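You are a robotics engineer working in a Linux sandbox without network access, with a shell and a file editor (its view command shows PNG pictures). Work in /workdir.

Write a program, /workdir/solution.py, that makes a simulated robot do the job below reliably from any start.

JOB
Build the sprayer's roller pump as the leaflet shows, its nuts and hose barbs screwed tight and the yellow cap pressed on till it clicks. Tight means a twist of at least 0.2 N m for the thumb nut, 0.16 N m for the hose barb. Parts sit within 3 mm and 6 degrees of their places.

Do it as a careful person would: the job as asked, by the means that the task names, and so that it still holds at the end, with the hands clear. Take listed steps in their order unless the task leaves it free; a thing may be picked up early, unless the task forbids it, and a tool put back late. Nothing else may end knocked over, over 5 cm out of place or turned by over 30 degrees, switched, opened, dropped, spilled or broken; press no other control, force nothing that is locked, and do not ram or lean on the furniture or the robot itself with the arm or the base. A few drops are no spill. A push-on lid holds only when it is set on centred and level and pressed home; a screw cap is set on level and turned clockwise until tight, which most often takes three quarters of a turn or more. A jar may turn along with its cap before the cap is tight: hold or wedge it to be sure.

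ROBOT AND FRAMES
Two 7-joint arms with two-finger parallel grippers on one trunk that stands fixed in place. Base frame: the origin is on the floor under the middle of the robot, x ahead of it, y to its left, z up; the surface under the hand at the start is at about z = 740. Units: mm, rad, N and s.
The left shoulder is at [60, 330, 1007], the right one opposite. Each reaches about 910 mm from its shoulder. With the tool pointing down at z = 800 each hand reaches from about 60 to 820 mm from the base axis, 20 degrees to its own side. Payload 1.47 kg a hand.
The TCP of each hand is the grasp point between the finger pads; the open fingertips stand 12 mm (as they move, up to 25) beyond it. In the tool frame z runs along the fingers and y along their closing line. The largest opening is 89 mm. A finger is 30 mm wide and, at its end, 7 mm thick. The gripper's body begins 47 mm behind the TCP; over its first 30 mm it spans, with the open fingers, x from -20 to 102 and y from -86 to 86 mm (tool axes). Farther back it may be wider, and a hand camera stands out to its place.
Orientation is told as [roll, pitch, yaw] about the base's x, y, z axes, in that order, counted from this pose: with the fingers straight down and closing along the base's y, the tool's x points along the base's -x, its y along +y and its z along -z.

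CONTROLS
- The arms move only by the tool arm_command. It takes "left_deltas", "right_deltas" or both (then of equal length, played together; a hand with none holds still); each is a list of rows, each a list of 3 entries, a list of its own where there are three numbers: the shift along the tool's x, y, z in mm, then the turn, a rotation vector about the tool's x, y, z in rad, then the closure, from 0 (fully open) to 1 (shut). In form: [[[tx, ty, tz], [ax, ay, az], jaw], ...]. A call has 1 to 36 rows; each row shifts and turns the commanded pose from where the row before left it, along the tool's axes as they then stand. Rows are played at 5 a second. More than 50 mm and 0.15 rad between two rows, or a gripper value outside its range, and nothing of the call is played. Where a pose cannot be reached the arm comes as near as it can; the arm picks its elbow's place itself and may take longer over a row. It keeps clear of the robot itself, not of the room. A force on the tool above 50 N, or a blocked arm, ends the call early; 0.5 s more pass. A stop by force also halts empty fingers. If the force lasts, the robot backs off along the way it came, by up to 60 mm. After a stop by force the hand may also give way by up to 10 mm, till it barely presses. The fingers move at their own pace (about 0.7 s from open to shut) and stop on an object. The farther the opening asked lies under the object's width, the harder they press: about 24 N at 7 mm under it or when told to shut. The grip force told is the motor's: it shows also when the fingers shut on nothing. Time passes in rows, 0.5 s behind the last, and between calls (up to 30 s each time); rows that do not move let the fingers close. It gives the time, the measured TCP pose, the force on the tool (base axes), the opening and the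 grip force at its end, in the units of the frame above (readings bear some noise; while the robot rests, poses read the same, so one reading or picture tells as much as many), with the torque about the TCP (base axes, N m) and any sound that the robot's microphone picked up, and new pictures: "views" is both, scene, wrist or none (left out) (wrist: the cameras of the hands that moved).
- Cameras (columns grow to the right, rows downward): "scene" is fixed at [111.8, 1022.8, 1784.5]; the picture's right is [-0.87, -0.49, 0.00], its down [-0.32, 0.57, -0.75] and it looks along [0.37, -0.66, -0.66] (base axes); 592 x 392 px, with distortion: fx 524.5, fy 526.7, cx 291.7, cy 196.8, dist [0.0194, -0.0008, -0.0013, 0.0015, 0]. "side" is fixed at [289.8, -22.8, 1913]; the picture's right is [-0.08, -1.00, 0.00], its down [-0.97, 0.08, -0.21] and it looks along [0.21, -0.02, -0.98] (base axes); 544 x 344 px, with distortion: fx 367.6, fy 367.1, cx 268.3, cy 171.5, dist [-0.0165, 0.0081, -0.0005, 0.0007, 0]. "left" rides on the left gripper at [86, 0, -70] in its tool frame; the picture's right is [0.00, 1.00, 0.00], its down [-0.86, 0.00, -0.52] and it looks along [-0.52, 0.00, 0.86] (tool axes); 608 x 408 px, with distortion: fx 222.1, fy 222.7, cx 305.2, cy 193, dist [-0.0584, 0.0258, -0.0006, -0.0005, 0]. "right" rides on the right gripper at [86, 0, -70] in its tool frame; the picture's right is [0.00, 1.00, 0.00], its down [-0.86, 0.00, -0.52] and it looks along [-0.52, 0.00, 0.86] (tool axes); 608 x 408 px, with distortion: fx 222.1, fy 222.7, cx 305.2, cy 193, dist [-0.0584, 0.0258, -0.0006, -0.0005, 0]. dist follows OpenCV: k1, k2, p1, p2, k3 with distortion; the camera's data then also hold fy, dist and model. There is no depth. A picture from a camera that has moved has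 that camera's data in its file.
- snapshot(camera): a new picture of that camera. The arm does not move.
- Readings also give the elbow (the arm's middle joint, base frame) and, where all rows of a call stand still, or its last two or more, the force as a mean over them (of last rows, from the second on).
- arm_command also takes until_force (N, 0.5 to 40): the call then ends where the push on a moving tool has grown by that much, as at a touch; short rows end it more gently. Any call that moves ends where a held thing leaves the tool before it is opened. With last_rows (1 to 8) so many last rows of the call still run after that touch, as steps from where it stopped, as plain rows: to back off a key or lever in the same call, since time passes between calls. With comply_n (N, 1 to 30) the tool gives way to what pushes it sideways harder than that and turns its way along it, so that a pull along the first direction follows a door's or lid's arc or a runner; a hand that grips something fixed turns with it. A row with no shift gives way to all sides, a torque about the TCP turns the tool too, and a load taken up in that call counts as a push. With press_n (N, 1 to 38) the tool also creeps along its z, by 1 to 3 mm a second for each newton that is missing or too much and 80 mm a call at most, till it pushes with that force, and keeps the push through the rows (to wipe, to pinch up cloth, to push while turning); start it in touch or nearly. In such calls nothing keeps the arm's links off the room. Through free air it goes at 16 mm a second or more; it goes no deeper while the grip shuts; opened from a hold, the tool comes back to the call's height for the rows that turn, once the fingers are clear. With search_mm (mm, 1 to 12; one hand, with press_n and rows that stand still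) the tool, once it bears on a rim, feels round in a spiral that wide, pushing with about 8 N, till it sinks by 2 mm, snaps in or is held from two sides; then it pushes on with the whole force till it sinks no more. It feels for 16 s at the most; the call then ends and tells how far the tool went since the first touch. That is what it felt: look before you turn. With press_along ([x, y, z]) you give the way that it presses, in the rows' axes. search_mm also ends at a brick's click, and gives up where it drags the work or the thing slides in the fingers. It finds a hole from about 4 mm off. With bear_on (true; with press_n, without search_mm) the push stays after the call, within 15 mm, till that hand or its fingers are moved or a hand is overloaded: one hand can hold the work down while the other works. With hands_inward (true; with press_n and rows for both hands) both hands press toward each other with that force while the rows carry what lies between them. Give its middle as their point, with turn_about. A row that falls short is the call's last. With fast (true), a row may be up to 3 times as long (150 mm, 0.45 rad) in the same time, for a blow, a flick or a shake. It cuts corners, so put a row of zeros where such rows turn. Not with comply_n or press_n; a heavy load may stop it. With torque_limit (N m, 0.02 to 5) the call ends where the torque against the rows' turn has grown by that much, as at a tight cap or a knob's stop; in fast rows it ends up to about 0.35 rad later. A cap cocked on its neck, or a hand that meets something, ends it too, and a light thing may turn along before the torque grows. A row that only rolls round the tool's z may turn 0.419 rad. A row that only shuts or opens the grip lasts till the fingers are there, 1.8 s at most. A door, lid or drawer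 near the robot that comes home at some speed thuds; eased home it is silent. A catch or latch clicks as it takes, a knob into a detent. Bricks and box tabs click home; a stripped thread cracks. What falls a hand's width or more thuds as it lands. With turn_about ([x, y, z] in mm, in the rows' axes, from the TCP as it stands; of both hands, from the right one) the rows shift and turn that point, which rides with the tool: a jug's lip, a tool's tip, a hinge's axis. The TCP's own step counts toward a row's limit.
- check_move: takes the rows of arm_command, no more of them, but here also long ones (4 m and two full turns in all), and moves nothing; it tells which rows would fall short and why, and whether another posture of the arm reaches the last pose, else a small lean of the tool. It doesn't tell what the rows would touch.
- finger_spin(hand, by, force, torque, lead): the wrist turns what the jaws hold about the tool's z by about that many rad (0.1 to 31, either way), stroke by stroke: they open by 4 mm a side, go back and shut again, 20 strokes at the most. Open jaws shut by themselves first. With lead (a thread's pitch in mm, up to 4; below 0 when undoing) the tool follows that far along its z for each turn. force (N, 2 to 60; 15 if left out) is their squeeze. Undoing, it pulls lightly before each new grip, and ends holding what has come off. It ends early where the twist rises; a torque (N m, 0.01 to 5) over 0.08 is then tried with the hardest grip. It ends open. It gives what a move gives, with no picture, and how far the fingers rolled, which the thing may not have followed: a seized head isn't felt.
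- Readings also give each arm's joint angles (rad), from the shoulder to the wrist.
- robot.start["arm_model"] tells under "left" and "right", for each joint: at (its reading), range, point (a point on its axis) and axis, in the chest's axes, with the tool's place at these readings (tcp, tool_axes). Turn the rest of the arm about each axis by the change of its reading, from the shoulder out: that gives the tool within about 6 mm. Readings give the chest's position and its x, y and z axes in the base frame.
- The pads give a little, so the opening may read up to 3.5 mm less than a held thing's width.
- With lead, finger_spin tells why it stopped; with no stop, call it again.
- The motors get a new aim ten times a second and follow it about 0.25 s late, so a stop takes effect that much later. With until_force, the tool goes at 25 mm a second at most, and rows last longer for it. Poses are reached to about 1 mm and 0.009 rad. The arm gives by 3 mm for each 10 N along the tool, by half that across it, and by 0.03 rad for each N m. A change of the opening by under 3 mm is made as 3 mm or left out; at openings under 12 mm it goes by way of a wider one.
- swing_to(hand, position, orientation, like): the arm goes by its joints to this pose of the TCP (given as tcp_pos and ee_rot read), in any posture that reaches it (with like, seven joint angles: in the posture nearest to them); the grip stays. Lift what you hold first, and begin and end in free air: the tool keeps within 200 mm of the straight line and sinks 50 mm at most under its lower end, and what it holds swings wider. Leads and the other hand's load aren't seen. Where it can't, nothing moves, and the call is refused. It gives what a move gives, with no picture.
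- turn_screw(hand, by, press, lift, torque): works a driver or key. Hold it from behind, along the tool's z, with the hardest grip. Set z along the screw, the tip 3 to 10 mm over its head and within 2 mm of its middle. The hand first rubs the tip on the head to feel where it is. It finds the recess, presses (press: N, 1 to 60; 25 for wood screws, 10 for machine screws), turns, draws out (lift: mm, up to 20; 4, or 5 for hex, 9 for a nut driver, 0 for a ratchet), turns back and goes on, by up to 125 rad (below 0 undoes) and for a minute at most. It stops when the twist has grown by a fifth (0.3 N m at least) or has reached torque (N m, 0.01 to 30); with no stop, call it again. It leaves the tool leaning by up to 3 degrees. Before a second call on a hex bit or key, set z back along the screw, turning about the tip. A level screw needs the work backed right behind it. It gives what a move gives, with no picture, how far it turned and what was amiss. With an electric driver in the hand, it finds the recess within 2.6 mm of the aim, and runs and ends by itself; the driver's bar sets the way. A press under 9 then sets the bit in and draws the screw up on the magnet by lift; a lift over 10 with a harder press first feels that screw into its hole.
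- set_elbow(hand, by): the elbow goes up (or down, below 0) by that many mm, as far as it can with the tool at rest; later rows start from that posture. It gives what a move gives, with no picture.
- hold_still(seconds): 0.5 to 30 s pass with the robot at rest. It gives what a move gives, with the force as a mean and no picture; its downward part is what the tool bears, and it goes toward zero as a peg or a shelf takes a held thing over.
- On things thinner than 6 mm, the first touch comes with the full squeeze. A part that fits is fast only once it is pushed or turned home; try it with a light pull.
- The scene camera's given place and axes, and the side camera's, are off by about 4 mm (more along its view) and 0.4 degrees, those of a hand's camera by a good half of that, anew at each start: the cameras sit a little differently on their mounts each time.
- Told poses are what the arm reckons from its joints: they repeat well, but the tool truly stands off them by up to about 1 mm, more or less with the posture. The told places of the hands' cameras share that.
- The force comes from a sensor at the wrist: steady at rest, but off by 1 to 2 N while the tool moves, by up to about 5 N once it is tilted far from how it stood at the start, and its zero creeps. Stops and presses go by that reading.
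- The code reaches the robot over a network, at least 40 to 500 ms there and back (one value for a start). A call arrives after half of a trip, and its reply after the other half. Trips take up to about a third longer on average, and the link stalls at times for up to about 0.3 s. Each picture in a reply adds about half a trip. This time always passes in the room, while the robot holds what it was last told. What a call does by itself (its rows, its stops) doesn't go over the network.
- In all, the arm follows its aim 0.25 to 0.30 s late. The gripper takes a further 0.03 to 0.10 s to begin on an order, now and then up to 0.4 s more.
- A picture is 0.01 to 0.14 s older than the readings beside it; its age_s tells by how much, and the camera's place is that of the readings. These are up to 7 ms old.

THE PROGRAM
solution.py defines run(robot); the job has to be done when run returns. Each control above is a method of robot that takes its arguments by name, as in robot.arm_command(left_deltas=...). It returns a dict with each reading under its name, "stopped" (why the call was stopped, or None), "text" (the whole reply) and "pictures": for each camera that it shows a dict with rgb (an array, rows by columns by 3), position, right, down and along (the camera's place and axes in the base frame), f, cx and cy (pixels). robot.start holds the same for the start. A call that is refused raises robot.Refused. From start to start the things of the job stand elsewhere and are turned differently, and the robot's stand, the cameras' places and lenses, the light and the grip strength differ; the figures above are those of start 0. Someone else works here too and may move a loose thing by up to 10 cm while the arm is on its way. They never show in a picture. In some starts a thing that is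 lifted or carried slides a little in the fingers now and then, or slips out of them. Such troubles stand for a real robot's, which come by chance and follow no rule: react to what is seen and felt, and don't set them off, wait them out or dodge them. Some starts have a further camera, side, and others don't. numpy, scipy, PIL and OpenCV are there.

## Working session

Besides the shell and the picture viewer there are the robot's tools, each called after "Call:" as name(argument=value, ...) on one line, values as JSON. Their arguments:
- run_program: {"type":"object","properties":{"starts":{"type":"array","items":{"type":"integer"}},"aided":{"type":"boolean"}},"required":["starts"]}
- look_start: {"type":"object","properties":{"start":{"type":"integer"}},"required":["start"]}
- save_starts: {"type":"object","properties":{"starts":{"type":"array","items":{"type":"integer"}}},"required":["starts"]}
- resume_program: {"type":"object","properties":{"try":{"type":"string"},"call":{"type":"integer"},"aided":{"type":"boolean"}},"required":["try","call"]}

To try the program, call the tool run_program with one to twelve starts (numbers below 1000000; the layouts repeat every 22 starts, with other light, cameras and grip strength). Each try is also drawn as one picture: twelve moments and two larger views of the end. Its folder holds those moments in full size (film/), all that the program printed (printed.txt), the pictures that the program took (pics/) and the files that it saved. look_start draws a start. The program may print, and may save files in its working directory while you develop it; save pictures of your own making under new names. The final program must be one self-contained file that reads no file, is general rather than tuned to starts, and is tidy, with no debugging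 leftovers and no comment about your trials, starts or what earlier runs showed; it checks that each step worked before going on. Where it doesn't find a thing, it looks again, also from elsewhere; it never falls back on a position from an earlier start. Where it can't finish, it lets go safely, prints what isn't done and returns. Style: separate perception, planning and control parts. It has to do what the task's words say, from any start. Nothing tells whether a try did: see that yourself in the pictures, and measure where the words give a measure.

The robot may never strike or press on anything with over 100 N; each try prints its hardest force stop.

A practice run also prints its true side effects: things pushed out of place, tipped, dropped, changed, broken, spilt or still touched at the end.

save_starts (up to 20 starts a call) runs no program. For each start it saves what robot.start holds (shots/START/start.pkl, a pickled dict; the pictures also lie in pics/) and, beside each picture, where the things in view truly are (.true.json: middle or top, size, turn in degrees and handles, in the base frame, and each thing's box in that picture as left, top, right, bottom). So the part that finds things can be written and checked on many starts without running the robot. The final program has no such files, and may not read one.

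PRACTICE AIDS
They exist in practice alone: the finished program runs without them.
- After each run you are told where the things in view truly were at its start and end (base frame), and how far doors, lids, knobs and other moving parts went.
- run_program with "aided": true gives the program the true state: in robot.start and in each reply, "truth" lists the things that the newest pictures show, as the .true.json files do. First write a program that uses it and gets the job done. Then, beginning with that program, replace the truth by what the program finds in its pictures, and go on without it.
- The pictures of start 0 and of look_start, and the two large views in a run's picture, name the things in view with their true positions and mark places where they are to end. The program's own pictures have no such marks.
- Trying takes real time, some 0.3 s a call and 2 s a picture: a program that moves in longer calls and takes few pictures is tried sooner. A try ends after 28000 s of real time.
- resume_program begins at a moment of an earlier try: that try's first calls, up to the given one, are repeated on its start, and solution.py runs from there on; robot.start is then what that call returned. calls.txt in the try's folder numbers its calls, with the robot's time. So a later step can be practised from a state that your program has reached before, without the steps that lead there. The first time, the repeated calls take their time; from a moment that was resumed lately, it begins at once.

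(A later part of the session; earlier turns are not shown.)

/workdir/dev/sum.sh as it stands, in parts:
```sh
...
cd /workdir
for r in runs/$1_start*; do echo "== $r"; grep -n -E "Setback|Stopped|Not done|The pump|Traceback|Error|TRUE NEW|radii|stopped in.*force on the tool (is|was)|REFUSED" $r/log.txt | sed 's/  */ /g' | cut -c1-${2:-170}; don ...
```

```bash
cd /workdir; cat src/40_control.py src/45_hands.py
```

```text
# ======================================================================================================================
# Control
# ======================================================================================================================

SIDES = {'left': 1, 'right': -1}
WIDEST = 89.0
SQUEEZE = 8.0
CREEP = 3.2
GIVE = 0.6
WRIST_END = 2.75
STILL = (np.zeros(3), np.zeros(3))


class Setback(Exception):
    """A step did not work; the job may go on with another try."""


class Rig:
    """The robot, its two arms and its latest readings."""

    def __init__(self, robot):
        self.robot, self.reading, self.sounds = robot, robot.start, []
        chest = frame(robot.start['chest position'], np.transpose(robot.start['chest axes']))
        self.arms = {hand: Arm(self, hand, Kinematics(robot.start['arm_model'][hand], chest))
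                     for hand in SIDES}

    def call(self, control, **arguments):
        try:
            reply = getattr(self.robot, control)(**arguments)
        except self.robot.Refused as refusal:
            raise Setback(f'{control} was refused: {refusal}') from None
        self.reading = {**self.reading, **reply}
        self.sounds += [reply['heard']] if reply.get('heard') else []
        return reply


class Arm:
    """An arm with its gripper and camera. aim is the commanded pose, from which the next rows count."""

    def __init__(self, rig, hand, kinematics):
        self.rig, self.hand, self.kinematics = rig, hand, kinematics
        self.camera = Camera(rig.reading['pictures'][hand], self.tool)
        self.aim, self.opening = self.tool, WIDEST

    def read(self, name):
        return np.array(self.rig.reading[f'{self.hand}_{name}'])

    @property
    def tool(self):
        return frame(self.read('tcp_pos'), Rotation.from_euler('xyz', self.read('ee_rot')).as_matrix() @ TOOL_DOWN)

    @property
    def width(self):
        return float(self.read('width'))

    @property
    def tip_height(self):
        return self.tool[2, 3] - fingertip(self.width)

    def view(self, reply):
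        return View(reply['pictures'][self.hand], self.camera, self.tool, self.width)

    def look(self):
        return self.view(self.rig.call('snapshot', camera=self.hand))

    def play(self, steps, **options):
        """Plays shifts and turns that are given in base axes. Returns the reply."""
        rows, aim = [], self.aim
        for shift, spin in steps:
            rows.append([(shift @ aim[:3, :3]).tolist(), (spin @ aim[:3, :3]).tolist(), 1 - self.opening / WIDEST])
            aim = shifted(turned(aim, spin), shift)
        reply = self.rig.call('arm_command', **{f'{self.hand}_deltas': rows}, **options)
        if reply['stopped']:
            aim = self.tool
        elif 'press_n' in options:
            aim = shifted(self.tool, -GIVE * options['press_n'] * Z)
        self.aim = aim
        return reply

    def correct_aim(self):
        """In free air the tool stands at its aim, but for a little scatter."""
        shift, spin = offset(self.aim, self.tool)
        share = 1.0 if norm(shift) > 1.4 or norm(spin) > 0.02 else 0.2
        self.aim = shifted(turned(self.aim, share * spin), share * shift)

    def head_for(self, goal, step, **options):
        """Moves the tool along a straight line. Returns the reply."""
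        shift, spin = offset(self.aim, goal)
        count = int(np.clip(np.ceil(max(norm(shift) / step, norm(spin) / 0.12)), 1, 35))
        return self.play([(shift / count, spin / count)] * count + [STILL], **options)

    def check_arrival(self, goal, reply):
        if reply['stopped'] or norm(goal[:3, 3] - self.tool[:3, 3]) > 8:
            raise Setback(f"the {self.hand} arm did not get there: {reply['stopped'] or 'it fell short'}")

    def move(self, goal, step=25.0):
        reply = self.head_for(goal, step)
        self.correct_aim()
        self.check_arrival(goal, reply)

    def rise(self, height, step=15.0):
        """Goes straight up by that much, or as far as the arm reaches."""
        goals = [shifted(self.tool, part * Z) for part in np.linspace(height, min(height, 10), 9)]
        fine = self.kinematics.solve(goals)[1]
        self.move(goals[int(fine.argmax()) if fine.any() else -1], step)

    def swing(self, goal, posture=None, halvings=2):
        """Goes to a pose by the joints; if the robot finds no way there, by way of the posture halfway."""
        posture = self.kinematics.solve(goal)[0][0] if posture is None else posture
        orientation = Rotation.from_matrix(goal[:3, :3] @ TOOL_DOWN).as_euler('xyz')
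        try:
            reply = self.rig.call('swing_to', hand=self.hand, position=goal[:3, 3].tolist(),
                                  orientation=orientation.tolist(), like=posture.tolist())
        except Setback:
            if not halvings:
                raise
            halfway = (self.read('joint angles') + posture) / 2
            self.swing(self.kinematics.forward(halfway[None])[0][0], halfway, halvings - 1)
            self.swing(goal, posture, halvings - 1)
            return
        if reply['stopped']:
            self.play([STILL] * 2)
        self.aim = self.tool if reply['stopped'] else goal
        self.check_arrival(goal, reply)

    def feel(self, goal, force=4.0, step=4.0):
        """Moves toward the goal until the tool touches something. Returns how far short of the goal it stopped."""
        way = unit(goal[:3, 3] - self.tool[:3, 3])
        self.head_for(goal, step, until_force=force)
        return float(way @ (goal[:3, 3] - self.tool[:3, 3]))

    def bear_down(self, steps, force, **options):
        """Plays steps while the tool creeps straight down until it pushes with the force."""
        return self.play(steps, press_n=force, press_along=(-Z @ self.aim[:3, :3]).tolist(), **options)

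    def press(self, distance, force):
        """Presses down, giving way sideways, for as long as it takes to go that far and bear on."""
        self.bear_down([STILL] * min(36, int(max(distance, 0) / CREEP) + 5), force, comply_n=1.5)

    def feel_round(self, force):
        """Seeks the hole on whose rim the held part bears."""
        self.bear_down([STILL] * 2, force, search_mm=4)

    def wiggle(self, force):
        """Turns a little to and fro while pressing on."""
        self.bear_down([(np.zeros(3), way * 0.015 * Z) for way in [1] * 4 + [-1] * 8 + [1] * 4], force, comply_n=1.5)

    def wring(self, drag, force):
        """Presses down, drags sideways, and twists to and fro there."""
        twists = [(np.zeros(3), way * 0.08 * Z) for way in (1, 1, -1, -1, -1, -1, 1, 1)]
        self.bear_down([STILL] * 6, force)
        self.bear_down([(drag / 3, np.zeros(3))] * 3 + twists * 4, force)

    def open_to(self, opening):
        self.opening = float(np.clip(opening, 0, WIDEST))
        self.play([STILL])

    def grip(self, width):
        self.open_to(width - SQUEEZE)

    def holds(self, width):
        return -4.5 < self.width - width < 2

    def roll(self, angle, step=0.41, lead=0.0, **options):
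        """Turns the tool about its z, clockwise if above 0, and follows a thread. Returns the reply."""
        count = int(np.clip(np.ceil(abs(angle) / step), 1, 36))
        spin = self.aim[:3, 2] * angle / count
        return self.play([(spin * lead / (2 * np.pi), spin)] * count, **options)

    def wrist_room(self, way):
        """How far the wrist lets the tool turn clockwise (way 1) or anticlockwise (way -1)."""
        sense = np.sign(self.kinematics.axes[6] @ self.kinematics.tool[:3, 2])
        return WRIST_END - way * sense * self.read('joint angles')[6]

    @property
    def twist(self):
        """The torque with which the tool turns something clockwise."""
        return float(-self.read('wrist_torque') @ self.tool[:3, 2])


@dataclass
class Hold:
    """A part in the fingers: its pose in the tool frame, and its width between them."""
    thing: Thing
    in_tool: np.ndarray
    width: float

    def follow(self, tool):
        self.thing.pose = tool @ self.in_tool
        return self.thing

    def tool_for(self, pose):
        return pose @ inverse(self.in_tool)

    def seen(self, view, others, across, along, pitch):
        """The part as the view shows it, given how far it may have slid and tipped; and the share of edges borne out."""
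        thing, axes = Thing(self.thing.kind, view.tool @ self.in_tool), block_diag(*[view.tool[:3, :3]] * 2)
        spread = axes @ np.diag([across, 0.3, along, 0.005, pitch, 0.03]) ** 2 @ axes.T
        return thing, fit([thing], spread, [view], others)


class Hands:
    """Moves the arms about the bench, one at work and the other parked, and takes and leaves parts."""

    def __init__(self, rig, world, planner):
        self.rig, self.world, self.planner = rig, world, planner
        self.arm, self.hold = rig.arms['left'], None

    def park(self):
        side = SIDES[self.arm.hand]
        self.travel(tool_pose([330, side * 480, 1020], np.pi + side * (np.pi / 2 + 0.5)))

    def use(self, hand):
        if self.arm.hand != hand:
            self.park()
            self.arm = self.rig.arms[hand]
        return self.arm

    def travel(self, goal):
        """Takes the tool to a pose, or as near as it reaches, over everything in between."""
        arm = self.arm
        goal = arm.kinematics.within_reach(goal)
        load = apply(self.hold.in_tool, self.hold.thing.kind.shape.corners) if self.hold else None
        first, *poses = self.planner.way(arm.hand, arm.tool, arm.read('joint angles'), goal, arm.width, load)
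        if norm(first[:3, 3] - arm.tool[:3, 3]) > 1:
            arm.move(first)
        for pose in poses:
            arm.swing(pose)
        if norm(goal[:3, 3] - arm.tool[:3, 3]) > 2:
            arm.move(goal)
        self.check_grip()

    def check_grip(self):
        if self.hold and not self.arm.holds(self.hold.width):
            raise Setback(f'the {self.hold.thing.kind.name} has left the fingers')

    def check_hold(self, view):
        """Corrects the held part's place in the fingers from a view. It may have slid or, if heavy, tipped a little."""
        hold = self.hold
        self.check_grip()
        thing, edges = hold.seen(view, self.world.things, 3.0, 5.0, 0.1)
        middle = apply(hold.in_tool, thing.kind.shape.middle)
        shift, sight = apply(inverse(view.tool), thing.middle) - middle, middle - CAMERA_IN_TOOL
        slide = shift[2] - shift[0] * sight[2] / sight[0]
        pitch = offset(hold.in_tool, inverse(view.tool) @ thing.pose)[1][1]
        if thing.kind.shape.reach > 50 and abs(pitch) > 0.025 and edges > 0.5:
            hold.in_tool = inverse(view.tool) @ thing.pose
        elif edges < 0.35 or abs(pitch) > 0.2 or abs(slide) > max(4.0, GRIPS[thing.kind].depth / 2):
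            raise Setback(f'the {thing.kind.name} has shifted in the fingers')
        elif slide > 2:
            hold.in_tool = shifted(hold.in_tool, slide * Z)
        hold.in_tool = inverse(view.tool) @ hold.seen(view, self.world.things, 1.0, 0.2, 0.005)[0].pose

    def pick(self, plan):
        """Takes a part up. Returns False, without touching it, if it turns out to rest otherwise than planned for."""
        arm, thing, grasp = self.use(plan.hand), plan.thing, plan.grasp
        from_middle, hover = grasp.tool[:3, 3] - thing.middle, shifted(grasp.tool, 60 * Z)
        self.travel(self.planner.lookout(arm.hand, thing, hover))
        arm.open_to(grasp.opening)
        facing = thing.axis
        if not self.world.confirm(thing, [arm.look()]):
            self.world.loose.remove(thing)
            raise Setback(f'the {thing.kind.name} is not where it was')
        if abs(facing[2] - thing.axis[2]) > 0.2 or facing @ thing.axis < 0:
            return False
        swivel = turn_onto(facing, thing.axis) if abs(facing[2]) < 0.95 else np.eye(3)
        goal = frame(thing.middle + swivel @ from_middle, swivel @ grasp.tool[:3, :3])
        if norm(offset(arm.tool, hover)[1]) > 0.1 or arm.tool[2, 3] > hover[2, 3] + 10:
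            self.travel(shifted(goal, 60 * Z))
        tips = apply(goal, gripper_skin(round(grasp.opening))[0])[:, 2].min()
        arm.move(shifted(goal, (thing.corners[:, 2].max() + 8 - tips) * Z))
        if arm.feel(goal, step=5) > 2:
            self.world.loose.remove(thing)
            raise Setback(f'the fingers touched something by the {thing.kind.name}')
        arm.grip(grasp.width)
        self.world.loose.remove(thing)
        if not grasp.width - 4.5 < arm.width < grasp.span + 2:
            arm.open_to(grasp.opening)
            raise Setback(f'the fingers missed the {thing.kind.name}')
        closing = arm.tool[:3, 1]
        centred = shifted(thing.pose, closing * (closing @ (arm.tool[:3, 3] - thing.middle)))
        self.hold = Hold(thing, inverse(arm.tool) @ centred, grasp.width if grasp.neat else arm.width + 1)
        arm.rise(30, 10)
        self.check_grip()
        return True

    def set_down(self, release):
        """Sets the held part on the table, with the tool at release or where the part touches before."""
        arm, hold = self.arm, self.hold
        self.travel(shifted(release, 55 * Z))
        short = arm.feel(shifted(release, -3 * Z), 3, 2.5)
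        self.check_grip()
        if short > 18:
            raise Setback(f'something is in the way of the {hold.thing.kind.name}')
        self.let_go(6)
        hold.thing.rest_at(release @ hold.in_tool)
        self.world.loose.append(hold.thing)
        arm.rise(50)

    def let_go(self, gap):
        self.arm.open_to(self.hold.width + 2 * gap)
        self.hold = None

    def withdraw(self):
        """After a setback: goes up out of whatever the tool is in, and sets down what it still holds."""
        arm = self.arm
        if self.hold and not arm.holds(self.hold.width):
            self.let_go(3.5)
        if arm.tip_height < TABLE + SHAFT_TOP:
            arm.rise(55, 8)
        if self.hold:
            width = self.hold.width
            plan = self.planner.put_away(arm.hand, self.hold.follow(arm.tool), Grasp(arm.tool, width, width))
            if not plan:
                raise Setback(f'there is no room to set the {self.hold.thing.kind.name} down')
            self.planner.shun(plan)
            self.set_down(plan.release)

    def stand_clear(self):
        """Sets down what is still held right where it is, and parks."""
        arm = self.arm
        if self.hold:
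            arm.feel(shifted(arm.tool, (TABLE - arm.tip_height) * Z))
            self.let_go(6)
            arm.rise(60)
        self.park()
```

```bash
cd /workdir; cat src/50_job.py; cat dev/hook.py dev/run1.py
```

```text
# ======================================================================================================================
# The job
# ======================================================================================================================

SURVEY = ((-220, 100), (-220, 380), (-50, 380), (110, 350), (110, 90), (-50, 130))
SURVEY_TURNS = (0.0, 0.7, -0.7)
PUSH = 8.0
MOVES_PER_PART = 16


def find_pump(rig):
    """Finds the pump body in the first pictures, or else from other places high over the bench."""
    views = [arm.view(rig.robot.start) for arm in rig.arms.values()]
    lookouts = itertools.product((0.0, 0.8, -0.8), rig.arms.values())
    while not (found := [thing for score, thing in detect([PUMP], views, []) if score > DOUBTFUL]):
        facing, arm = next(lookouts, (None, None))
        if not arm:
            raise Setback('the pump body is not to be found')
        arm.swing(tool_pose([450, SIDES[arm.hand] * 250, 1080], facing, 0.5))
        views.append(arm.look())
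    return found[0]


class Builder:
    """Builds the pump seat by seat, and looks and plans anew after each move."""

    def __init__(self, rig, pump):
        self.rig, self.world = rig, World(pump)
        self.planner = Planner(self.world, {hand: arm.kinematics for hand, arm in rig.arms.items()})
        self.hands = Hands(rig, self.world, self.planner)
        self.open_seats = list(SEATS)
        self.surveys, self.map_stale, self.rollers_settled = 0, True, False

    def look_from(self, poses):
        views = []
        for pose in poses:
            self.hands.travel(pose)
            if self.hands.arm.opening < WIDEST:
                self.hands.arm.open_to(WIDEST)
            views.append(self.hands.arm.look())
        return views

    def look_at_pump(self):
        """Close views of the pump from four sides."""
        base = self.world.pump.pose[:3, 3]
        bearing = azimuth(base - self.hands.arm.kinematics.shoulder)
        return self.look_from(tool_pose(base + 160 * Z, bearing + (quarter + 2.5) * np.pi / 2) for quarter in range(4))

    def look_round(self, arm):
        """Views of the arm's half of the bench, from other sides each time, and of the pump.

        The first views of the pump also tell how the camera sits on its mount.
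        """
        pump, side = self.world.pump, SIDES[arm.hand]
        facing = side * SURVEY_TURNS[self.surveys % len(SURVEY_TURNS)]
        wide = self.look_from(tool_pose(pump.pose[:3, 3] + [x, side * y, 220], facing, 0.4) for x, y in SURVEY)
        close = self.look_at_pump()
        if not self.surveys:
            self.world.calibrate(close)
            for view in wide:
                view.remount()
        return wide + close

    def survey(self):
        """Maps the bench anew, and seeks further if a part for the next seats is lacking."""
        order = sorted(self.rig.arms, key=lambda hand: hand != self.hands.arm.hand, reverse=not self.surveys)
        views = [view for hand in order for view in self.look_round(self.hands.use(hand))]
        self.world.map_bench(views)
        self.surveys, self.map_stale = self.surveys + 1, False
        if self.world.lacking(self.open_seats[0].kind):
            self.seek(self.open_seats[0].kind, views)

    def seek(self, kind, views):
        """Looks for a lacking part: closely at what might be one, then in its seats, then on top of the pump."""
        world, hands = self.world, self.hands
        seats = [seat for seat in self.open_seats if seat.kind is kind]
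        for thing in [thing for thing in world.doubtful if thing.kind is kind][:3]:
            if world.lacking(kind):
                views.append(self.look_closely(thing))
                world.add_found([kind], views, world.loose)
        for seat in seats:
            if world.lacking(kind) and seat.rim and self.shows_in_seat(seat, views) > 0.65:
                above = seat.pose(world, SHAFT_TOP + 50)[:3, 3]
                shoulder = hands.use(self.planner.nearest_hand(above)).kinematics.shoulder
                hands.travel(tool_pose(above, azimuth(above - shoulder)))
                self.press_home(seat, seat.pose(world))
        if world.lacking(kind):
            places = [seat.pose(world, height) for seat in seats for height in (seat.release, seat.entry)]
            world.add_perched(kind, places, views)

    def look_closely(self, thing):
        arm = self.hands.use(self.planner.nearest_hand(thing.middle))
        self.hands.travel(self.planner.lookout(arm.hand, thing))
        return arm.look()

    def shows_in_seat(self, seat, views):
        """From 0 if the views show the seat empty to 1 if they show the part sunk into it."""
        thing = Thing(seat.kind, seat.pose(self.world))
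        close = best_views(apply(thing.pose, (seat.kind.height + 2) * Z), views, [self.world.rotor], 3) or views
        return self.world.end_face_share(thing, close)

    def mark_seated(self, seat, pose):
        self.world.seated.append(Thing(seat.kind, pose))
        self.open_seats.remove(seat)

    def advance(self):
        """Makes one move toward filling the next seats."""
        world, kind = self.world, self.open_seats[0].kind
        things = [thing for thing in world.loose if thing.kind is kind]
        if kind is PLATE and not self.rollers_settled:
            self.settle_rollers()
            return
        if not things or self.map_stale:
            self.survey()
            return
        plan = self.planner.plan(things, [seat for seat in self.open_seats if seat.kind is kind], self.hands.arm.hand)
        if not plan:
            raise Setback(f'there is no way to fetch the {kind.name}')
        spin = azimuth(plan.goal[:3, 0]) - azimuth(world.pump.pose[:3, 0])
        try:
            if not self.hands.pick(plan):
                return
            if plan.seat:
                self.insert(plan.seat, spin)
            else:
                self.hands.set_down(plan.release)
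        except Setback:
            self.planner.shun(plan)
            raise

    def insert(self, seat, spin):
        """Brings the held part into its seat, turned by spin against the pump, and makes it fast."""
        hands, world = self.hands, self.world
        arm, hold = hands.arm, hands.hold

        def tool_at(height):
            return hold.tool_for(turned(seat.pose(world, height), Z * spin))

        def short():
            return arm.tool[2, 3] - tool_at(seat.release)[2, 3]

        hands.travel(tool_at(seat.entry + 45))
        for height in (8, 3):
            view = arm.look()
            hands.check_hold(view)
            if world.locate_pump([view], [hold.follow(arm.tool)]) < 0.25:
                raise Setback('the pump does not show where it should')
            arm.move(tool_at(seat.entry + height))
        arm.press(short(), PUSH)
        for coax in (arm.feel_round, arm.wiggle):
            if short() > 2.5:
                coax(PUSH)
                arm.press(short(), PUSH)
        hands.check_grip()
        if short() > 2.5:
            raise Setback(f'the {seat.kind.name} does not go in')
        if seat.kind in THREADS:
            self.screw_in(seat, tool_at(seat.height)[2, 3])
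        hands.let_go(3.5)
        self.press_home(seat, turned(seat.pose(world), Z * spin))

    def screw_in(self, seat, bottom):
        """Turns the held part stroke by stroke until it is tight; the tool is at the bottom height by then."""
        arm, thread = self.hands.arm, THREADS[seat.kind]
        place = np.append(seat.pose(self.world)[:2, 3], arm.tool[2, 3])
        strokes = int((place[2] - bottom + 3) * 2 * np.pi / thread.lead / WRIST_END / 1.8) + 4
        for stroke in range(strokes):
            room_before = arm.wrist_room(1)
            step = 0.41 if place[2] - bottom > 2 + thread.lead else 0.16
            stopped = arm.roll(room_before, step, thread.lead * (stroke > 0), torque_limit=0.1)['stopped']
            place[2] = max(bottom, place[2] - (room_before - arm.wrist_room(1)) * thread.lead / (2 * np.pi))
            zero = self.grip_anew(place, 1)
            if stopped and self.tighten(thread, zero):
                if place[2] - bottom < 3.5:
                    return
                break
        for _ in range(stroke + 2):
            self.grip_anew(place, -1)
            arm.roll(-arm.wrist_room(-1), lead=thread.lead)
            place[2] = arm.tool[2, 3]
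        raise Setback(f'the {seat.kind.name} does not screw in as it should')

    def grip_anew(self, place, way):
        """Lets go, winds the wrist back for a stroke one way, and grips again. Returns the twist read when open."""
        arm, width = self.hands.arm, self.hands.hold.width
        arm.open_to(width + 7)
        arm.move(upright(arm.aim, place))
        arm.roll(-way * arm.wrist_room(-way))
        zero = arm.twist
        arm.grip(width)
        self.hands.check_grip()
        return zero

    def tighten(self, thread, zero):
        """Turns on in small steps until the twist is well over what is asked. Returns whether it got tight."""
        arm, most = self.hands.arm, 0.0
        for _ in range(14):
            arm.roll(0.06)
            most = max(most, arm.twist - zero)
            if most > thread.tight + 0.05:
                break
        return most > thread.tight + 0.01

    def press_home(self, seat, pose):
        """Checks a part that was let go in its seat: by sight if it sinks in, and by pressing on its top."""
        arm, world = self.hands.arm, self.world
        arm.rise(world.pump.pose[2, 3] + seat.top + 30 - arm.tip_height)
        view = arm.look()
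        if seat.rim and self.shows_in_seat(seat, [view]) < 0.35:
            raise Setback(f'the {seat.kind.name} does not show in its seat')
        arm.open_to(19 if seat.kind in (PLATE, SEAL, BEARING) else 0)
        level = world.pump.pose[2, 3] + seat.top
        arm.move(upright(arm.aim, np.append(pose[:2, 3], level + fingertip(arm.width) + 10)))
        arm.press(12, PUSH)
        clicked = seat.kind is not CAP or (arm.tip_height > level - 3 and self.press_till_click())
        if arm.tip_height > level + 3:
            arm.wiggle(2 * PUSH)
            arm.press(0, PUSH)
        excess = arm.tip_height - level
        arm.rise(30)
        if excess < -3:
            raise Setback(f'the {seat.kind.name} is not in its seat')
        if excess > 3 or not clicked:
            raise Setback(f'the {seat.kind.name} is not home')
        self.mark_seated(seat, pose)
        if seat.kind in (ROTOR, PLATE):
            world.locate_pump([view])

    def press_till_click(self):
        """Presses ever harder on what the fingers bear on, and eases off. Returns whether it clicked."""
        arm = self.hands.arm

        def clicked():
            return any(word in sound for sound in self.rig.sounds for word in ('snap', 'click'))

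        for force in (18, 28, 38):
            if not clicked():
                arm.press(0, force)
        for _ in range(3):
            if not clicked():
                arm.head_for(shifted(arm.aim, -2.5 * Z), 2.5)
        arm.press(0, 2)
        return clicked()

    def settle_rollers(self):
        """Checks the rollers before the plate covers them, and walks those back that bounced outward in their slots."""
        world, hands = self.world, self.hands
        for _ in range(4):
            views = self.look_at_pump()
            world.locate_rollers(views)
            for seat in [seat for seat in SEATS if seat.kind is ROLLER and self.shows_in_seat(seat, views) < 0.35]:
                place = seat.pose(world)[:3, 3]
                world.seated.remove(min(world.seated, key=lambda thing: norm(thing.pose[:3, 3] - place)))
                self.open_seats.insert(0, seat)
                raise Setback('a slot is empty')
            inward = {thing: (world.rotor.middle - thing.middle) * [1, 1, 0] for thing in world.seated}
            strays = [thing for thing in inward if norm(inward[thing]) > SLOT_RADIUS + 2.4]
            if not strays:
                break
            for roller in strays:
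                hand, tool = self.planner.roller_push(roller)
                arm = hands.use(hand)
                hands.travel(shifted(tool, 65 * Z))
                arm.open_to(0)
                arm.move(shifted(tool, 4 * Z))
                arm.wring(3 * unit(inward[roller]), 10)
                arm.rise(65)
        self.rollers_settled = True

    def build(self):
        """Works on until every seat is filled, or until many moves in a row have filled none."""
        moves, left = 0, len(self.open_seats)
        while self.open_seats and moves < MOVES_PER_PART:
            self.rig.sounds.clear()
            try:
                self.advance()
            except Setback as setback:
                print(f'Setback: {setback}.')
                self.recover()
            moves, left = (moves + 1 if left == len(self.open_seats) else 0), len(self.open_seats)

    def recover(self):
        self.map_stale = True
        for _ in range(4):
            try:
                self.hands.withdraw()
                return
            except Setback as setback:
                print(f'Setback: {setback}.')
        raise Setback('the hand cannot be got clear')


def run(robot):
    rig, open_seats = Rig(robot), SEATS
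    try:
        builder = Builder(rig, find_pump(rig))
        open_seats = builder.open_seats
        try:
            builder.build()
        finally:
            builder.hands.stand_clear()
    except Setback as setback:
        print(f'Stopped: {setback}.')
    if open_seats:
        print('Not done:', ', '.join(f'{seat.kind.name} {seat.index + 1}' for seat in open_seats))
    else:
        print('The pump is built.')

import pickle, time, traceback, os, builtins
_LOG = open('log.txt', 'w', buffering=1)
def print(*a, **k):
    builtins.print(*a, file=_LOG)
    if k.get('loud') or str(a[0]).startswith(('Setback', 'Stopped', 'Not done', 'The pump')): builtins.print(DEV['n'], *a)
np.set_printoptions(precision=2, suppress=True, linewidth=200)
KINDS = {k.name: k for k in PARTS + (PUMP, ROLLER_RACK, ROTOR_BLOCK, TENT)}
NAMES = {'slotted rotor': ROTOR, 'pump roller': ROLLER, 'end plate': PLATE, 'shaft seal': SEAL, 'pump bearing': BEARING, 'thumb nut': NUT, 'hose barb': BARB, 'shaft cap': CAP}
DEV = dict(n=0, truth=[], cpu=time.process_time(), b=None)
def fmt(t):
    return (f"{t.kind.name[:9]}({t.pose[0,3]:.1f},{t.pose[1,3]:.1f},{t.pose[2,3]:.1f}" + (f" tilt {np.degrees(tilt_of(t.pose)):.0f}" if tilt_of(t.pose) > .1
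            else f" y{np.degrees(wrap(azimuth(t.pose[:3,0]),t.kind.period)):.1f}" if t.kind.period else '') + ")")
def true_of(thing):
    c = [t for t in DEV['truth'] if NAMES.get(t['name']) is thing.kind]
    return min(c, key=lambda t: norm(thing.middle - t['centre']), default=None)
def note(tag, thing, *more):
    t = true_of(thing)
    print('   #', tag, fmt(thing), *[f'{m:.2f}' if isinstance(m, float) else m for m in more],
          *(['err', thing.middle - t['centre'], 'tilt', t['tilt'], 'yaw', t['yaw']] if t else []))
def pack(ts): return [(t.kind.name, t.pose, t.kind.shape.solids[0].plan if t.kind.name == 'clutter' else None) for t in ts]
def state(b):
    w = b.world; h = b.hands.hold
    return dict(n=DEV['n'], start={k: v for k, v in b.rig.reading.items() if k not in ('pictures', 'truth')}, pump=w.pump.pose, top=w.bench.top.plan if w.bench else None,
        fixtures=pack(w.fixtures), loose=pack(w.loose), seated=pack(w.seated), seats=[SEATS.index(s) for s in b.open_seats], hand=b.hands.arm.hand,
        surveys=b.surveys, stale=b.map_stale, settled=b.rollers_settled, hold=h and (h.thing.kind.name, h.in_tool, h.width), shunned=b.planner.shunned,
        arms={h: (a.aim, a.opening, a.camera.mount, a.camera.gain) for h, a in b.rig.arms.items()})
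_call = Rig.call
def call(self, control, **a):
    DEV['n'] += 1; cpu = time.process_time() - DEV['cpu']
    try: r = _call(self, control, **a)
    except Setback as e: print(DEV['n'], 'REFUSED', e, a); raise
    if 'truth' in r and r.get('pictures'):
        for t in r['truth']:
            old = DEV.setdefault('all', [])
            if DEV['n'] > 60 and not any(o['name'] == t['name'] and norm(np.subtract(o['centre'], t['centre'])) < 5 for o in old) and not (DEV['b'] and DEV['b'].hands.hold and NAMES[t['name']] is DEV['b'].hands.hold.thing.kind and norm(DEV['b'].hands.arm.tool[:3, 3] - t['centre']) < 70):
                if not (DEV['b'] and any(norm(k.middle - t['centre']) < 8 for k in DEV['b'].world.things)): print('   # TRUE NEW', DEV['n'], t['name'], t['centre'], t['tilt'])
            old.append(t) if not any(o['name'] == t['name'] and norm(np.subtract(o['centre'], t['centre'])) < 5 for o in old) else None
        DEV['truth'] = r['truth']
    h = a.get('hand') or a.get('camera') or ('left' if 'left_deltas' in a else 'right'); arm = self.arms[h]
    if control == 'snapshot':
        p = dict(r['pictures'][h]); p.update(tag=DEV['n'], cam=h, truth=r.get('truth'), read={k: v for k, v in self.reading.items() if k not in ('pictures', 'text', 'truth', 'arm_model')})
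        p['st'] = DEV['b'] and state(DEV['b']); p['png'] = cv2.imencode('.png', p.pop('rgb'))[1]
        pickle.dump(p, open(f"shot{DEV['n']}.pkl", 'wb'))
    else:
        opts = {k: v for k, v in a.items() if k not in ('hand', 'position', 'orientation', 'like', 'press_along') and 'deltas' not in k}
        extra = {k: (v.replace('the force on the tool changed by as much as was asked', 'touch').split('; the commanded')[0] if isinstance(v, str) else v) for k, v in r.items() if not k.startswith(('left_', 'right_', 'chest', 'left joints', 'right joints', 'stopped in')) and k not in ('text', 't', 'pictures', 'truth') and v}
        print(DEV['n'], h[0], control[:5], len(a.get(h + '_deltas', [])) or '', opts or '', f"t{r['t']:.0f}", arm.read('tcp_pos'), 'F', arm.read('contact_force'), 'w', arm.width, 'g', arm.read('grasp_force'), 'tw %.2f' % arm.twist, extra or '', f'cpu{cpu:.1f}' if cpu > 1 else '')
    DEV['cpu'] = time.process_time()
    return r
Rig.call = call
def wrap_(cls, name, after):
    f = getattr(cls, name)
    def g(self, *a, **k):
        r = f(self, *a, **k); after(self, r, *a, **k); return r
    setattr(cls, name, g)
_advance = Builder.advance
def advance(b):
    DEV['b'] = b; pickle.dump(state(b), open(f"state{DEV['n']}.pkl", 'wb')); print('== state', DEV['n'], 'next', b.open_seats[0].kind.name, len(b.open_seats))
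    if b.open_seats[0].kind.name == UNTIL or DEV.setdefault('moves', 0) >= MOVES: raise KeyboardInterrupt
    DEV['moves'] += 1
    _advance(b)
Builder.advance = advance
wrap_(World, 'map_bench', lambda w, r, v: print('   # map', [fmt(t) for t in w.things], 'lack', {k.name: w.lacking(k) for k in PARTS if w.lacking(k)}))
_fp = find_perched
def find_perched(*a):
    r = _fp(*a); note('perched', r[0], float(r[1])); return r
wrap_(World, 'locate_pump', lambda w, r, *a: note('pump', w.pump, r, *[fmt(t) for t in w.seated if t.kind in (ROTOR, PLATE)]))
wrap_(Planner, 'plan', lambda P, r, *a: r and print('   # plan', r.hand, fmt(r.thing), 'lean %.0f face %.0f open %.0f/%.0f cost %.1f' % (np.degrees(np.arcsin(r.grasp.tool[2, 0])), np.degrees(azimuth(r.grasp.tool[:3, 0])), r.grasp.opening, r.grasp.width, r.cost), '->', r.seat.index if r.seat else r.release[:3, 3]))
def confirm(w, thing, views, _f=World.confirm):
    t = Thing(thing.kind, thing.pose); sc = fit([t], resting_spread(t, 3.0), views, w.besides(thing)); note(f"A {DEV['n']}", t, float(sc), 'moved', t.middle - thing.middle)
    return _f(w, thing, views)
World.confirm = confirm
wrap_(World, 'end_face_share', lambda w, r, thing, views: note('top', thing, float(r)))
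def check_hold(H, view, _f=Hands.check_hold):
    th = Thing(H.hold.thing.kind, view.tool @ H.hold.in_tool); R = view.tool[:3, :3]; t = true_of(th); out = []
    for pr in ((1, .2, .005), (3, 5, .1)):
        s, e = H.hold.seen(view, H.world.things, *pr); out += ['|', (s.middle - th.middle) @ R, np.degrees(turn_of(s.pose[:3, :3] @ th.pose[:3, :3].T) @ R).round(1), '%.2f' % e]
    print('   # held', DEV['n'], th.kind.name[:5], *out, *(['true', (t['centre'] - th.middle) @ R, 'tilt', t['tilt']] if t else []))
    return _f(H, view)
Hands.check_hold = check_hold
def _touch(arm, r, distance, force):
    b = DEV['b']
    if not b.hands.hold and force == PUSH: print('   # touch', b.open_seats[0].kind.name, '%.1f' % (arm.tip_height - b.world.pump.pose[2, 3] - b.open_seats[0].top))
wrap_(Arm, 'press', _touch)
def restore(robot, fn):
    s = pickle.load(open(fn, 'rb')); DEV['n'] = s['n']
    for k, v in s['start'].items(): robot.start.setdefault(k, v)
    robot.start['pictures'] = {h: dict(position=Z, right=X, down=Y, along=Z) for h in ('left', 'right')}
    b = Builder(Rig(robot), Thing(PUMP, s['pump'])); w = b.world
    un = lambda ts: [Thing(KINDS[n] if pl is None else Kind('clutter', 1, Shape([Prism(pl, 0, 200)]), 'pale'), p) for n, p, pl in ts]
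    w.bench = Bench.__new__(Bench); w.bench.top = Prism(s['top'], -1e4, 1e4)
    w.fixtures, w.loose, w.seated = un(s['fixtures']), un(s['loose']), un(s['seated'])
    b.open_seats = [SEATS[i] for i in s['seats']]; b.hands.arm = b.rig.arms[s['hand']]; b.surveys = s.get('surveys', 1); b.map_stale = s.get('stale', True); b.planner.shunned = s.get('shunned', []); b.rollers_settled = s.get('settled', False)
    for h, a in b.rig.arms.items(): a.aim, a.opening, a.camera.mount, a.camera.gain = s['arms'][h]
    return b
def _rollers(w, r, v):
    ro = [t for t in DEV['truth'] if t['name'] == 'slotted rotor']; f = lambda d: (int(round(np.degrees(azimuth(d)) / 45)) % 8, round(float(norm(d[:2])), 1))
    print('   # radii', [a for _, a in sorted(f(t.middle - w.rotor.middle) for t in w.seated if t.kind is ROLLER)], fmt(w.rotor),
          *([ro[0]['yaw'], [a for _, a in sorted(f(np.array(t['centre']) - ro[0]['centre']) for t in DEV['truth'] if t['name'] == 'pump roller')]] if ro else []))
wrap_(World, 'locate_rollers', _rollers)
_run = run
def run(robot):
    try:
        if not RESUME: return _run(robot)
        b = restore(robot, RESUME); b.build(); b.hands.stand_clear(); print('The pump: seats left', len(b.open_seats))
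    except KeyboardInterrupt: pass
    except Exception: print(traceback.format_exc(), loud=True)
```

```bash
cd /workdir; cp -r src /tmp/src_036; for s in 160 161 163; do echo "== $s"; grep -n -E "Setback|perched|TRUE NEW|# plan.*rotor|mode" runs/036_start$s/log.txt | sed 's/  */ /g' | cut -c1-190 | head -50; done
```

```text
== 160
26: # plan left rotor(372.9,274.6,739.3 y-7.8) lean 0 face -15 open 29/15 cost 0.5 -> 0
34:mode ['roller', 'thumb nut', 'thumb nut', 'seal', 'bearing', 'cap']
68:Setback: DROPPED the roller.
72: # TRUE NEW 80 pump roller [595.0, 250.0, 824.0] 90
119: # TRUE NEW 142 pump roller [623.0, 223.0, 792.0] 0
120: # TRUE NEW 142 pump roller [592.0, 254.0, 824.0] 90
152:Setback: the roller does not go in.
163: # TRUE NEW 177 pump roller [593.0, 259.0, 824.0] 90
164: # TRUE NEW 177 pump roller [421.0, 220.0, 750.0] 90
209: # TRUE NEW 236 pump roller [598.0, 231.0, 792.0] 0
254: # TRUE NEW 273 pump roller [575.0, 222.0, 792.0] 0
300: # TRUE NEW 311 pump roller [567.0, 197.0, 792.0] 0
345: # TRUE NEW 348 pump roller [578.0, 173.0, 792.0] 0
390: # TRUE NEW 385 pump roller [603.0, 166.0, 792.0] 0
438: # TRUE NEW 425 pump roller [625.0, 177.0, 792.0] 0
451:Setback: the right arm did not get there: it fell short.
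453:Setback: the right arm did not get there: it fell short.
490:Setback: the roller is not where it was.
524: # perched roller(571.8,255.9,824.0 tilt 88) 1.07 err [ 0.03 -0.5 0.87] tilt 90 yaw 106.0
563: # TRUE NEW 572 pump roller [633.0, 201.0, 792.0] 0
611: # TRUE NEW 604 end plate [601.0, 200.0, 827.0] 0
633:Setback: DROPPED the thumb nut.
637: # TRUE NEW 624 thumb nut [617.0, 245.0, 836.0] 90
659: # perched thumb nut(624.9,253.1,836.3 tilt 91) 0.98 err [-0.22 -0.09 0.2 ] tilt 90 yaw 136.0
735: # TRUE NEW 735 thumb nut [559.0, 159.0, 834.0] 0
828: # TRUE NEW 821 thumb nut [641.0, 241.0, 834.0] 0
829: # TRUE NEW 821 thumb nut [603.0, 257.0, 836.0] 90
866:Setback: DROPPED the thumb nut.
870: # TRUE NEW 855 thumb nut [585.0, 233.0, 836.0] 90
894: # perched thumb nut(609.7,266.2,836.3 tilt 90) 0.92 err [-0.19 -1.01 0.24] tilt 90 yaw -37.0
1008: # TRUE NEW 1004 thumb nut [559.0, 241.0, 834.0] 0
1009: # TRUE NEW 1004 thumb nut [597.0, 248.0, 835.0] 66
1039: # perched thumb nut(607.8,248.6,830.5 tilt 66) 1.01 err [ 0.37 -1.2 0.13] tilt 66 yaw -137.0
1141: # TRUE NEW 1144 thumb nut [641.0, 159.0, 834.0] 0
1178:Setback: DROPPED the seal.
1182: # TRUE NEW 1178 shaft seal [570.0, 207.0, 837.0] 140
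1209:Setback: there is no way to fetch the seal.
1240:Setback: the seal is not where it was.
1316:Setback: DROPPED the bearing.
1320: # TRUE NEW 1362 shaft seal [549.0, 205.0, 827.0] 180
1321: # TRUE NEW 1362 pump bearing [558.0, 209.0, 836.0] 0
1347:Setback: there is no way to fetch the bearing.
1373:Setback: there is no way to fetch the bearing.
1403: # perched bearing(559.0,208.8,831.4) 0.95 err [ 0.79 -0.18 0.91] tilt 0 yaw -7.0
1442:Setback: the bearing does not show in its seat.
1470:Setback: there is no way to fetch the bearing.
1504:Setback: the bearing is not where it was.
1539:Setback: the left arm did not get there: stopped (left hand): the force on the tool passed its limit at 50 N (the readings are from after the stop); the commanded pose is now the measur
== 161
26: # plan right rotor(699.5,-99.6,739.3 y9.7) lean 0 face 15 open 29/15 cost 0.6 -> 0
35:mode ['roller', 'roller', 'thumb nut', 'seal', 'cap']
48: # TRUE NEW 61 slotted rotor [600.0, 0.0, 808.0] 0
69:Setback: DROPPED the roller.
73: # TRUE NEW 80 pump roller [606.0, 38.0, 824.0] 88
112:Setback: the left arm did not get there: it fell short.
114:Setback: the left arm did not get there: it fell short.
118: # TRUE NEW 141 slotted rotor [288.0, 164.0, 777.0] 126
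119: # TRUE NEW 141 pump roller [437.0, 112.0, 749.0] 90
154:Setback: DROPPED the roller.
158: # TRUE NEW 194 pump roller [617.0, 30.0, 792.0] 0
197: # perched roller(623.4,20.4,785.1 tilt 25) 0.51 err [ 1.07 -2.23 13.13] tilt 0 yaw 112.0
223:Setback: the roller does not go in.
272: # perched roller(601.3,32.9,786.6 tilt 25) 0.38 err [-2.77 1.36 14.53] tilt 0 yaw 112.0
297: # TRUE NEW 348 pump roller [608.0, 31.0, 792.0] 0
298: # TRUE NEW 348 pump roller [623.0, 19.0, 792.0] 0
330:Setback: the roller does not go in.
340: # TRUE NEW 382 pump roller [612.0, 24.0, 792.0] 0
387:Setback: the roller does not go in.
433: # perched roller(633.6,1.4,784.1 tilt 23) 0.38 err [ 0.55 -3.31 12.41] tilt 0 yaw 88.0
456: # TRUE NEW 520 pump roller [632.0, 12.0, 792.0] 0
457: # TRUE NEW 520 pump roller [602.0, 35.0, 792.0] 0
487: # TRUE NEW 544 pump roller [579.0, 28.0, 792.0] 0
516: # TRUE NEW 567 pump roller [563.0, 5.0, 792.0] 0
545: # TRUE NEW 590 pump roller [573.0, -17.0, 792.0] 0
589: # TRUE NEW 626 pump roller [602.0, -34.0, 792.0] 0
605:Setback: the fingers touched something by the roller.
643: # perched roller(598.0,35.9,811.2 tilt 88) 0.35 err [-0.52 0.59 19.87] tilt 0 yaw 112.0
652:Setback: the fingers touched something by the roller.
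687:Setback: the fingers touched something by the roller.
692: # TRUE NEW 754 slotted rotor [286.0, 169.0, 777.0] 126
724: # perched roller(599.4,39.4,806.3 tilt 71) 0.33 err [-5.08 0.22 21.59] tilt 0 yaw 112.0
733:Setback: the fingers touched something by the roller.
739: # TRUE NEW 815 slotted rotor [290.0, 182.0, 777.0] 125
768: # perched roller(598.9,38.1,807.1 tilt 72) 0.41 err [-3.72 0.04 22. ] tilt 0 yaw 112.0
778:Setback: the fingers touched something by the roller.
812:Setback: the fingers touched something by the roller.
817: # TRUE NEW 922 slotted rotor [291.0, 188.0, 777.0] 125
848: # perched roller(600.9,30.9,802.3 tilt 67) 0.43 err [ 1.66 -2.49 18.84] tilt 0 yaw 112.0
889: # TRUE NEW 1006 pump roller [623.0, -25.0, 792.0] 180
926: # perched roller(599.3,38.6,806.7 tilt 71) 0.35 err [-4.02 0.15 21.87] tilt 0 yaw 112.0
958: # perched roller(598.7,39.2,805.7 tilt 72) 0.39 err [-3.92 1.04 20.44] tilt 0 yaw 112.0
992: # perched roller(598.9,38.5,806.7 tilt 71) 0.35 err [-4.11 0.24 21.82] tilt 0 yaw 112.0
1023: # perched roller(596.5,37.1,806.5 tilt 75) 0.34 err [-3.93 0.66 20.2 ] tilt 0 yaw 112.0
1052: # perched roller(604.9,28.3,786.7 tilt 28) 0.37 err [-2.29 0.63 14.05] tilt 0 yaw 112.0
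1086: # perched roller(595.7,37.2,806.0 tilt 76) 0.34 err [-4.39 0.99 19.45] tilt 0 yaw 112.0
1119: # perched roller(599.0,39.2,806.3 tilt 73) 0.38 err [-3.73 0.88 20.89] tilt 0 yaw 112.0
1144:Setback: there is no way to fetch the roller.
1176: # perched roller(595.6,38.3,804.3 tilt 76) 0.43 err [-4.34 2.23 17.77] tilt 0 yaw 112.0
1209: # perched roller(599.2,38.6,806.9 tilt 72) 0.38 err [-3.99 0.13 21.92] tilt 0 yaw 112.0
== 163
26: # plan left rotor(674.5,255.7,739.4 y0.1) lean 0 face -0 open 29/15 cost 0.6 -> 0
34:mode ['roller', 'roller', 'thumb nut', 'seal', 'cap']
68:Setback: DROPPED the roller.
72: # TRUE NEW 80 pump roller [578.0, 64.0, 823.0] 79
109:Setback: the left arm did not get there: it fell short.
111:Setback: the left arm did not get there: it fell short.
115: # TRUE NEW 135 slotted rotor [434.0, 185.0, 793.0] 25
116: # TRUE NEW 135 pump roller [484.0, -16.0, 750.0] 90
152:Setback: DROPPED the roller.
156: # TRUE NEW 189 pump roller [597.0, 70.0, 779.0] 90
181: # TRUE NEW 234 slotted rotor [439.0, 184.0, 793.0] 25
190: # perched roller(582.9,78.4,784.3 tilt 11) 0.24 err [-18.38 7.61 26.9 ] tilt 90 yaw -88.0
213: # TRUE NEW 253 pump roller [576.0, 128.0, 792.0] 0
243: # TRUE NEW 277 pump roller [568.0, 102.0, 792.0] 0
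272: # TRUE NEW 300 pump roller [600.0, 117.0, 780.0] 90
302: # TRUE NEW 324 pump roller [597.0, 65.0, 810.0] 9
312:Setback: the roller is not home.
317: # TRUE NEW 334 pump roller [596.0, 94.0, 779.0] 90
318: # TRUE NEW 334 pump roller [599.0, 122.0, 779.0] 90
319: # TRUE NEW 334 pump roller [598.0, 73.0, 803.0] 34
327: # TRUE NEW 348 slotted rotor [444.0, 184.0, 793.0] 25
362:Setback: the roller is not home.
382: # TRUE NEW 423 slotted rotor [449.0, 184.0, 793.0] 25
401:Setback: the roller does not show in its seat.
428: # TRUE NEW 490 slotted rotor [454.0, 184.0, 793.0] 25
448: # perched roller(598.8,64.3,814.2) 0.44 err [ 0.51 -8.08 34.2 ] tilt 31 yaw -120.0
486: # TRUE NEW 537 pump roller [632.0, 95.0, 792.0] 0
526: # TRUE NEW 571 slotted rotor [459.0, 183.0, 793.0] 25
536: # TRUE NEW 578 pump roller [631.0, 114.0, 792.0] 180
580: # TRUE NEW 614 pump roller [597.0, 89.0, 779.0] 90
581: # TRUE NEW 614 pump roller [605.0, 119.0, 779.0] 90
582: # TRUE NEW 614 pump roller [604.0, 133.0, 808.0] 22
595: # TRUE NEW 623 pump roller [581.0, 85.0, 779.0] 90
596: # TRUE NEW 623 pump roller [628.0, 82.0, 792.0] 180
597: # TRUE NEW 623 pump roller [612.0, 67.0, 792.0] 0
598: # TRUE NEW 623 pump roller [611.0, 108.0, 779.0] 90
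599: # TRUE NEW 623 pump roller [587.0, 66.0, 792.0] 0
630: # TRUE NEW 674 slotted rotor [464.0, 183.0, 793.0] 25
661:Setback: a slot is empty.
688:Setback: there is no way to fetch the roller.
707: # TRUE NEW 768 slotted rotor [469.0, 183.0, 793.0] 25
715:Setback: there is no way to fetch the roller.
743: # perched roller(628.6,82.9,809.0 tilt 40) 0.55 err [-13.63 1.66 33.79] tilt 180 yaw 162.0
753: # TRUE NEW 841 slotted rotor [474.0, 182.0, 793.0] 25
775: # perched roller(631.0,84.0,814.0 tilt 56) 0.59 err [ 1.15 13.29 34.33] tilt 0 yaw -130.0
801: # TRUE NEW 919 slotted rotor [479.0, 182.0, 793.0] 25
806: # perched roller(630.2,83.4,808.7 tilt 44) 0.54 err [-12.97 2.42 32.57] tilt 180 yaw 162.0
831:Setback: there is no way to fetch the roller.
845: # TRUE NEW 988 slotted rotor [484.0, 182.0, 793.0] 25
866:Setback: the roller is not where it was.
```

```bash
cd /workdir; sed -n 92,120p runs/036_start161/log.txt | sed 's/  */ /g' | cut -c1-330; echo; sed -n 436,456p runs/036_start160/log.txt | sed 's/  */ /g' | cut -c1-300
```

```text
116 l swing t210 [601.2 -1. 899.5] F [0. 0. 0.] w 88.8 g 0.0 tw -0.01 
118 l swing t213 [600.6 -1.1 900.1] F [-0.5 0.3 0. ] w 88.8 g 0.1 tw 0.00 
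 # map ['pump body(600.5,-0.7,740.0 y-0.0)', 'rotor(600.6,-0.6,752.6 y0.1)', 'leaflet(818.0,-30.1,740.0 tilt 90)', 'rack(559.6,-260.5,740.0 y0.0)', 'block(549.8,214.9,740.0 y0.0)', 'clutter(0.0,0.0,740.0)', 'clutter(0.0,0.0,740.0)', 'end plate(727.4,309.8,740.1 y-14.9)', 'roller(708.0,-203.2,739.8)', 'roller(675.8,-311.8,739.9)'
120 l swing t247 [583. 191.3 896.6] F [0.9 0.1 0.1] w 88.8 g 0.1 tw 0.00 cpu50.0
122 l arm_c 4 t279 [583.3 191. 952.5] F [-0.6 0.5 -0.1] w 88.8 g 0.1 tw -0.01 cpu43.5
123 l swing t281 [852.7 588. 958.4] F [ 0.4 0.6 -0.5] w 88.8 g 0.1 tw -0.01 
124 l arm_c 5 t283 [862.8 590.2 859.6] F [0. 0.4 0.5] w 88.8 g 0.0 tw -0.01 
126 l arm_c 5 t315 [853.7 586.4 959.7] F [ 0.1 -0.1 -0.1] w 88.8 g 0.1 tw -0.02 cpu42.7
127 l swing t318 [ 329.9 479.6 1019.5] F [-0.6 -0.3 0. ] w 88.8 g 0.0 tw -0.01 
128 r swing t324 [ 861.5 -480.5 913.7] F [ 1. 0.3 -0.6] w 88.8 g 0.1 tw -0.00 cpu2.3
129 r arm_c 4 t325 [ 871.5 -482.3 859.8] F [ 1.1 0.3 -0.5] w 88.8 g 0.1 tw 0.00 
 # top roller(623.9,22.7,770.6) 0.00 err [ 17.89 -15.27 -31.4 ] tilt 88 yaw -14.0
 # top roller(600.5,32.6,770.6) 0.86 err [ -5.46 -5.44 -31.4 ] tilt 88 yaw -14.0
131 r arm_c 4 t357 [ 862. -480.2 914.7] F [ 0.9 0.5 -0.5] w 88.8 g 0.0 tw -0.00 cpu47.2
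132 r swing t360 [ 330.5 -480.4 1019.9] F [0.5 0. 0.3] w 88.8 g 0.0 tw 0.01 
133 l swing t364 [600.5 33.2 914.3] F [ 0.2 0.1 -0.1] w 88.8 g 0.0 tw -0.02 
134 l arm_c 5 t366 [600.9 32.9 858.2] F [-0.2 0.1 0.7] w 88.8 g 0.1 tw -0.01 
 # top roller(600.5,32.6,770.6) 1.00 err [ -5.46 -5.44 -31.4 ] tilt 88 yaw -14.0
136 l arm_c 1 t368 [588.7 10.9 864.3] F [-16.2 -18.2 8.1] w 14.8 g 27.6 tw -0.36 
137 l arm_c 2 t370 [588.8 10.9 864. ] F [-21.4 -14.4 18.1] w 14.8 g 28.1 tw -0.39 
Setback: the left arm did not get there: it fell short.
138 l arm_c 8 t372 [595.9 25. 904.4] F [-3.8 -4.6 -2.2] w 18.0 g 28.0 tw -0.12 
Setback: the left arm did not get there: it fell short.
== state 138 next roller 18
139 l swing t374 [380. 98.6 959.8] F [ 0.5 -0.3 -2.8] w 14.8 g 27.9 tw -0.03 
140 l arm_c 1 t376 [380.4 99.2 960.7] F [ 0.6 -0.2 0.7] w 88.8 g 0.1 tw -0.03 {'heard': 'thud'} 
 # TRUE NEW 141 slotted rotor [288.0, 164.0, 777.0] 126
 # TRUE NEW 141 pump roller [437.0, 112.0, 749.0] 90
142 l swing t378 [380.7 379.1 960.4] F [ 0.7 -0.1 0.6] w 88.8 g 0.0 tw -0.02 

423 l arm_c 1 t826 [625. 176.8 839.7] F [-0.1 0.2 -0.2] w 25.6 g 0.0 tw 0.00 
424 l arm_c 4 t827 [624.1 177.6 870.1] F [-0.4 -0.2 -0.3] w 25.6 g 0.1 tw -0.01 
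 # TRUE NEW 425 pump roller [625.0, 177.0, 792.0] 0
 # top roller(624.3,177.2,770.6) 1.00 err [-0.67 0.23 0.57] tilt 0 yaw -18.0
426 l arm_c 1 t828 [624.2 177.6 869.9] F [-0.4 -0.1 -0.1] w 0.0 g 19.4 tw -0.01 
427 l arm_c 2 t829 [623.8 178. 849.4] F [-0.4 0. 0. ] w 0.0 g 19.1 tw 0.00 
428 l arm_c 8 {'press_n': 8.0, 'comply_n': 1.5} t832 [623.4 177.6 838.6] F [-0.1 0.1 6.7] w 0.0 g 18.4 tw -0.01 
 # touch roller -1.2
429 l arm_c 4 t833 [621.3 178.3 868.8] F [-0.2 0. 0.1] w 0.0 g 19.0 tw -0.01 
== state 429 next roller 11
 # plan right roller(915.2,-320.6,740.0) lean 50 face 15 open 33/19 cost 9.8 -> [ 409.34 -100. 786. ]
430 l arm_c 4 t836 [620.9 178.4 919.2] F [ 0. 0. -0.1] w 0.0 g 18.5 tw 0.00 cpu1.4
431 l swing t838 [ 329.2 479.7 1019.8] F [-0.2 0.1 0.1] w 0.0 g 18.8 tw -0.01 
432 r swing t841 [ 896.4 -325. 967.8] F [-0.4 0.6 0.5] w 31.2 g 0.0 tw 0.01 
433 r arm_c 6 t843 [ 898.5 -326.3 859.2] F [-1.4 0.7 11.2] w 31.2 g 0.5 tw -0.13 
Setback: the right arm did not get there: it fell short.
434 r arm_c 8 t845 [ 897.6 -325.7 901.4] F [0. 0.5 0.3] w 31.2 g 0.0 tw 0.01 
Setback: the right arm did not get there: it fell short.
== state 434 next roller 11
435 r arm_c 4 t847 [ 897.9 -325.3 968.1] F [-0.2 0.6 0.2] w 31.2 g 0.1 tw 0.02 
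436 r swing t850 [379.4 99.3 968.8] F [-0.5 0.8 -0.3] w 31.2 g 0.0 tw -0.01 
```

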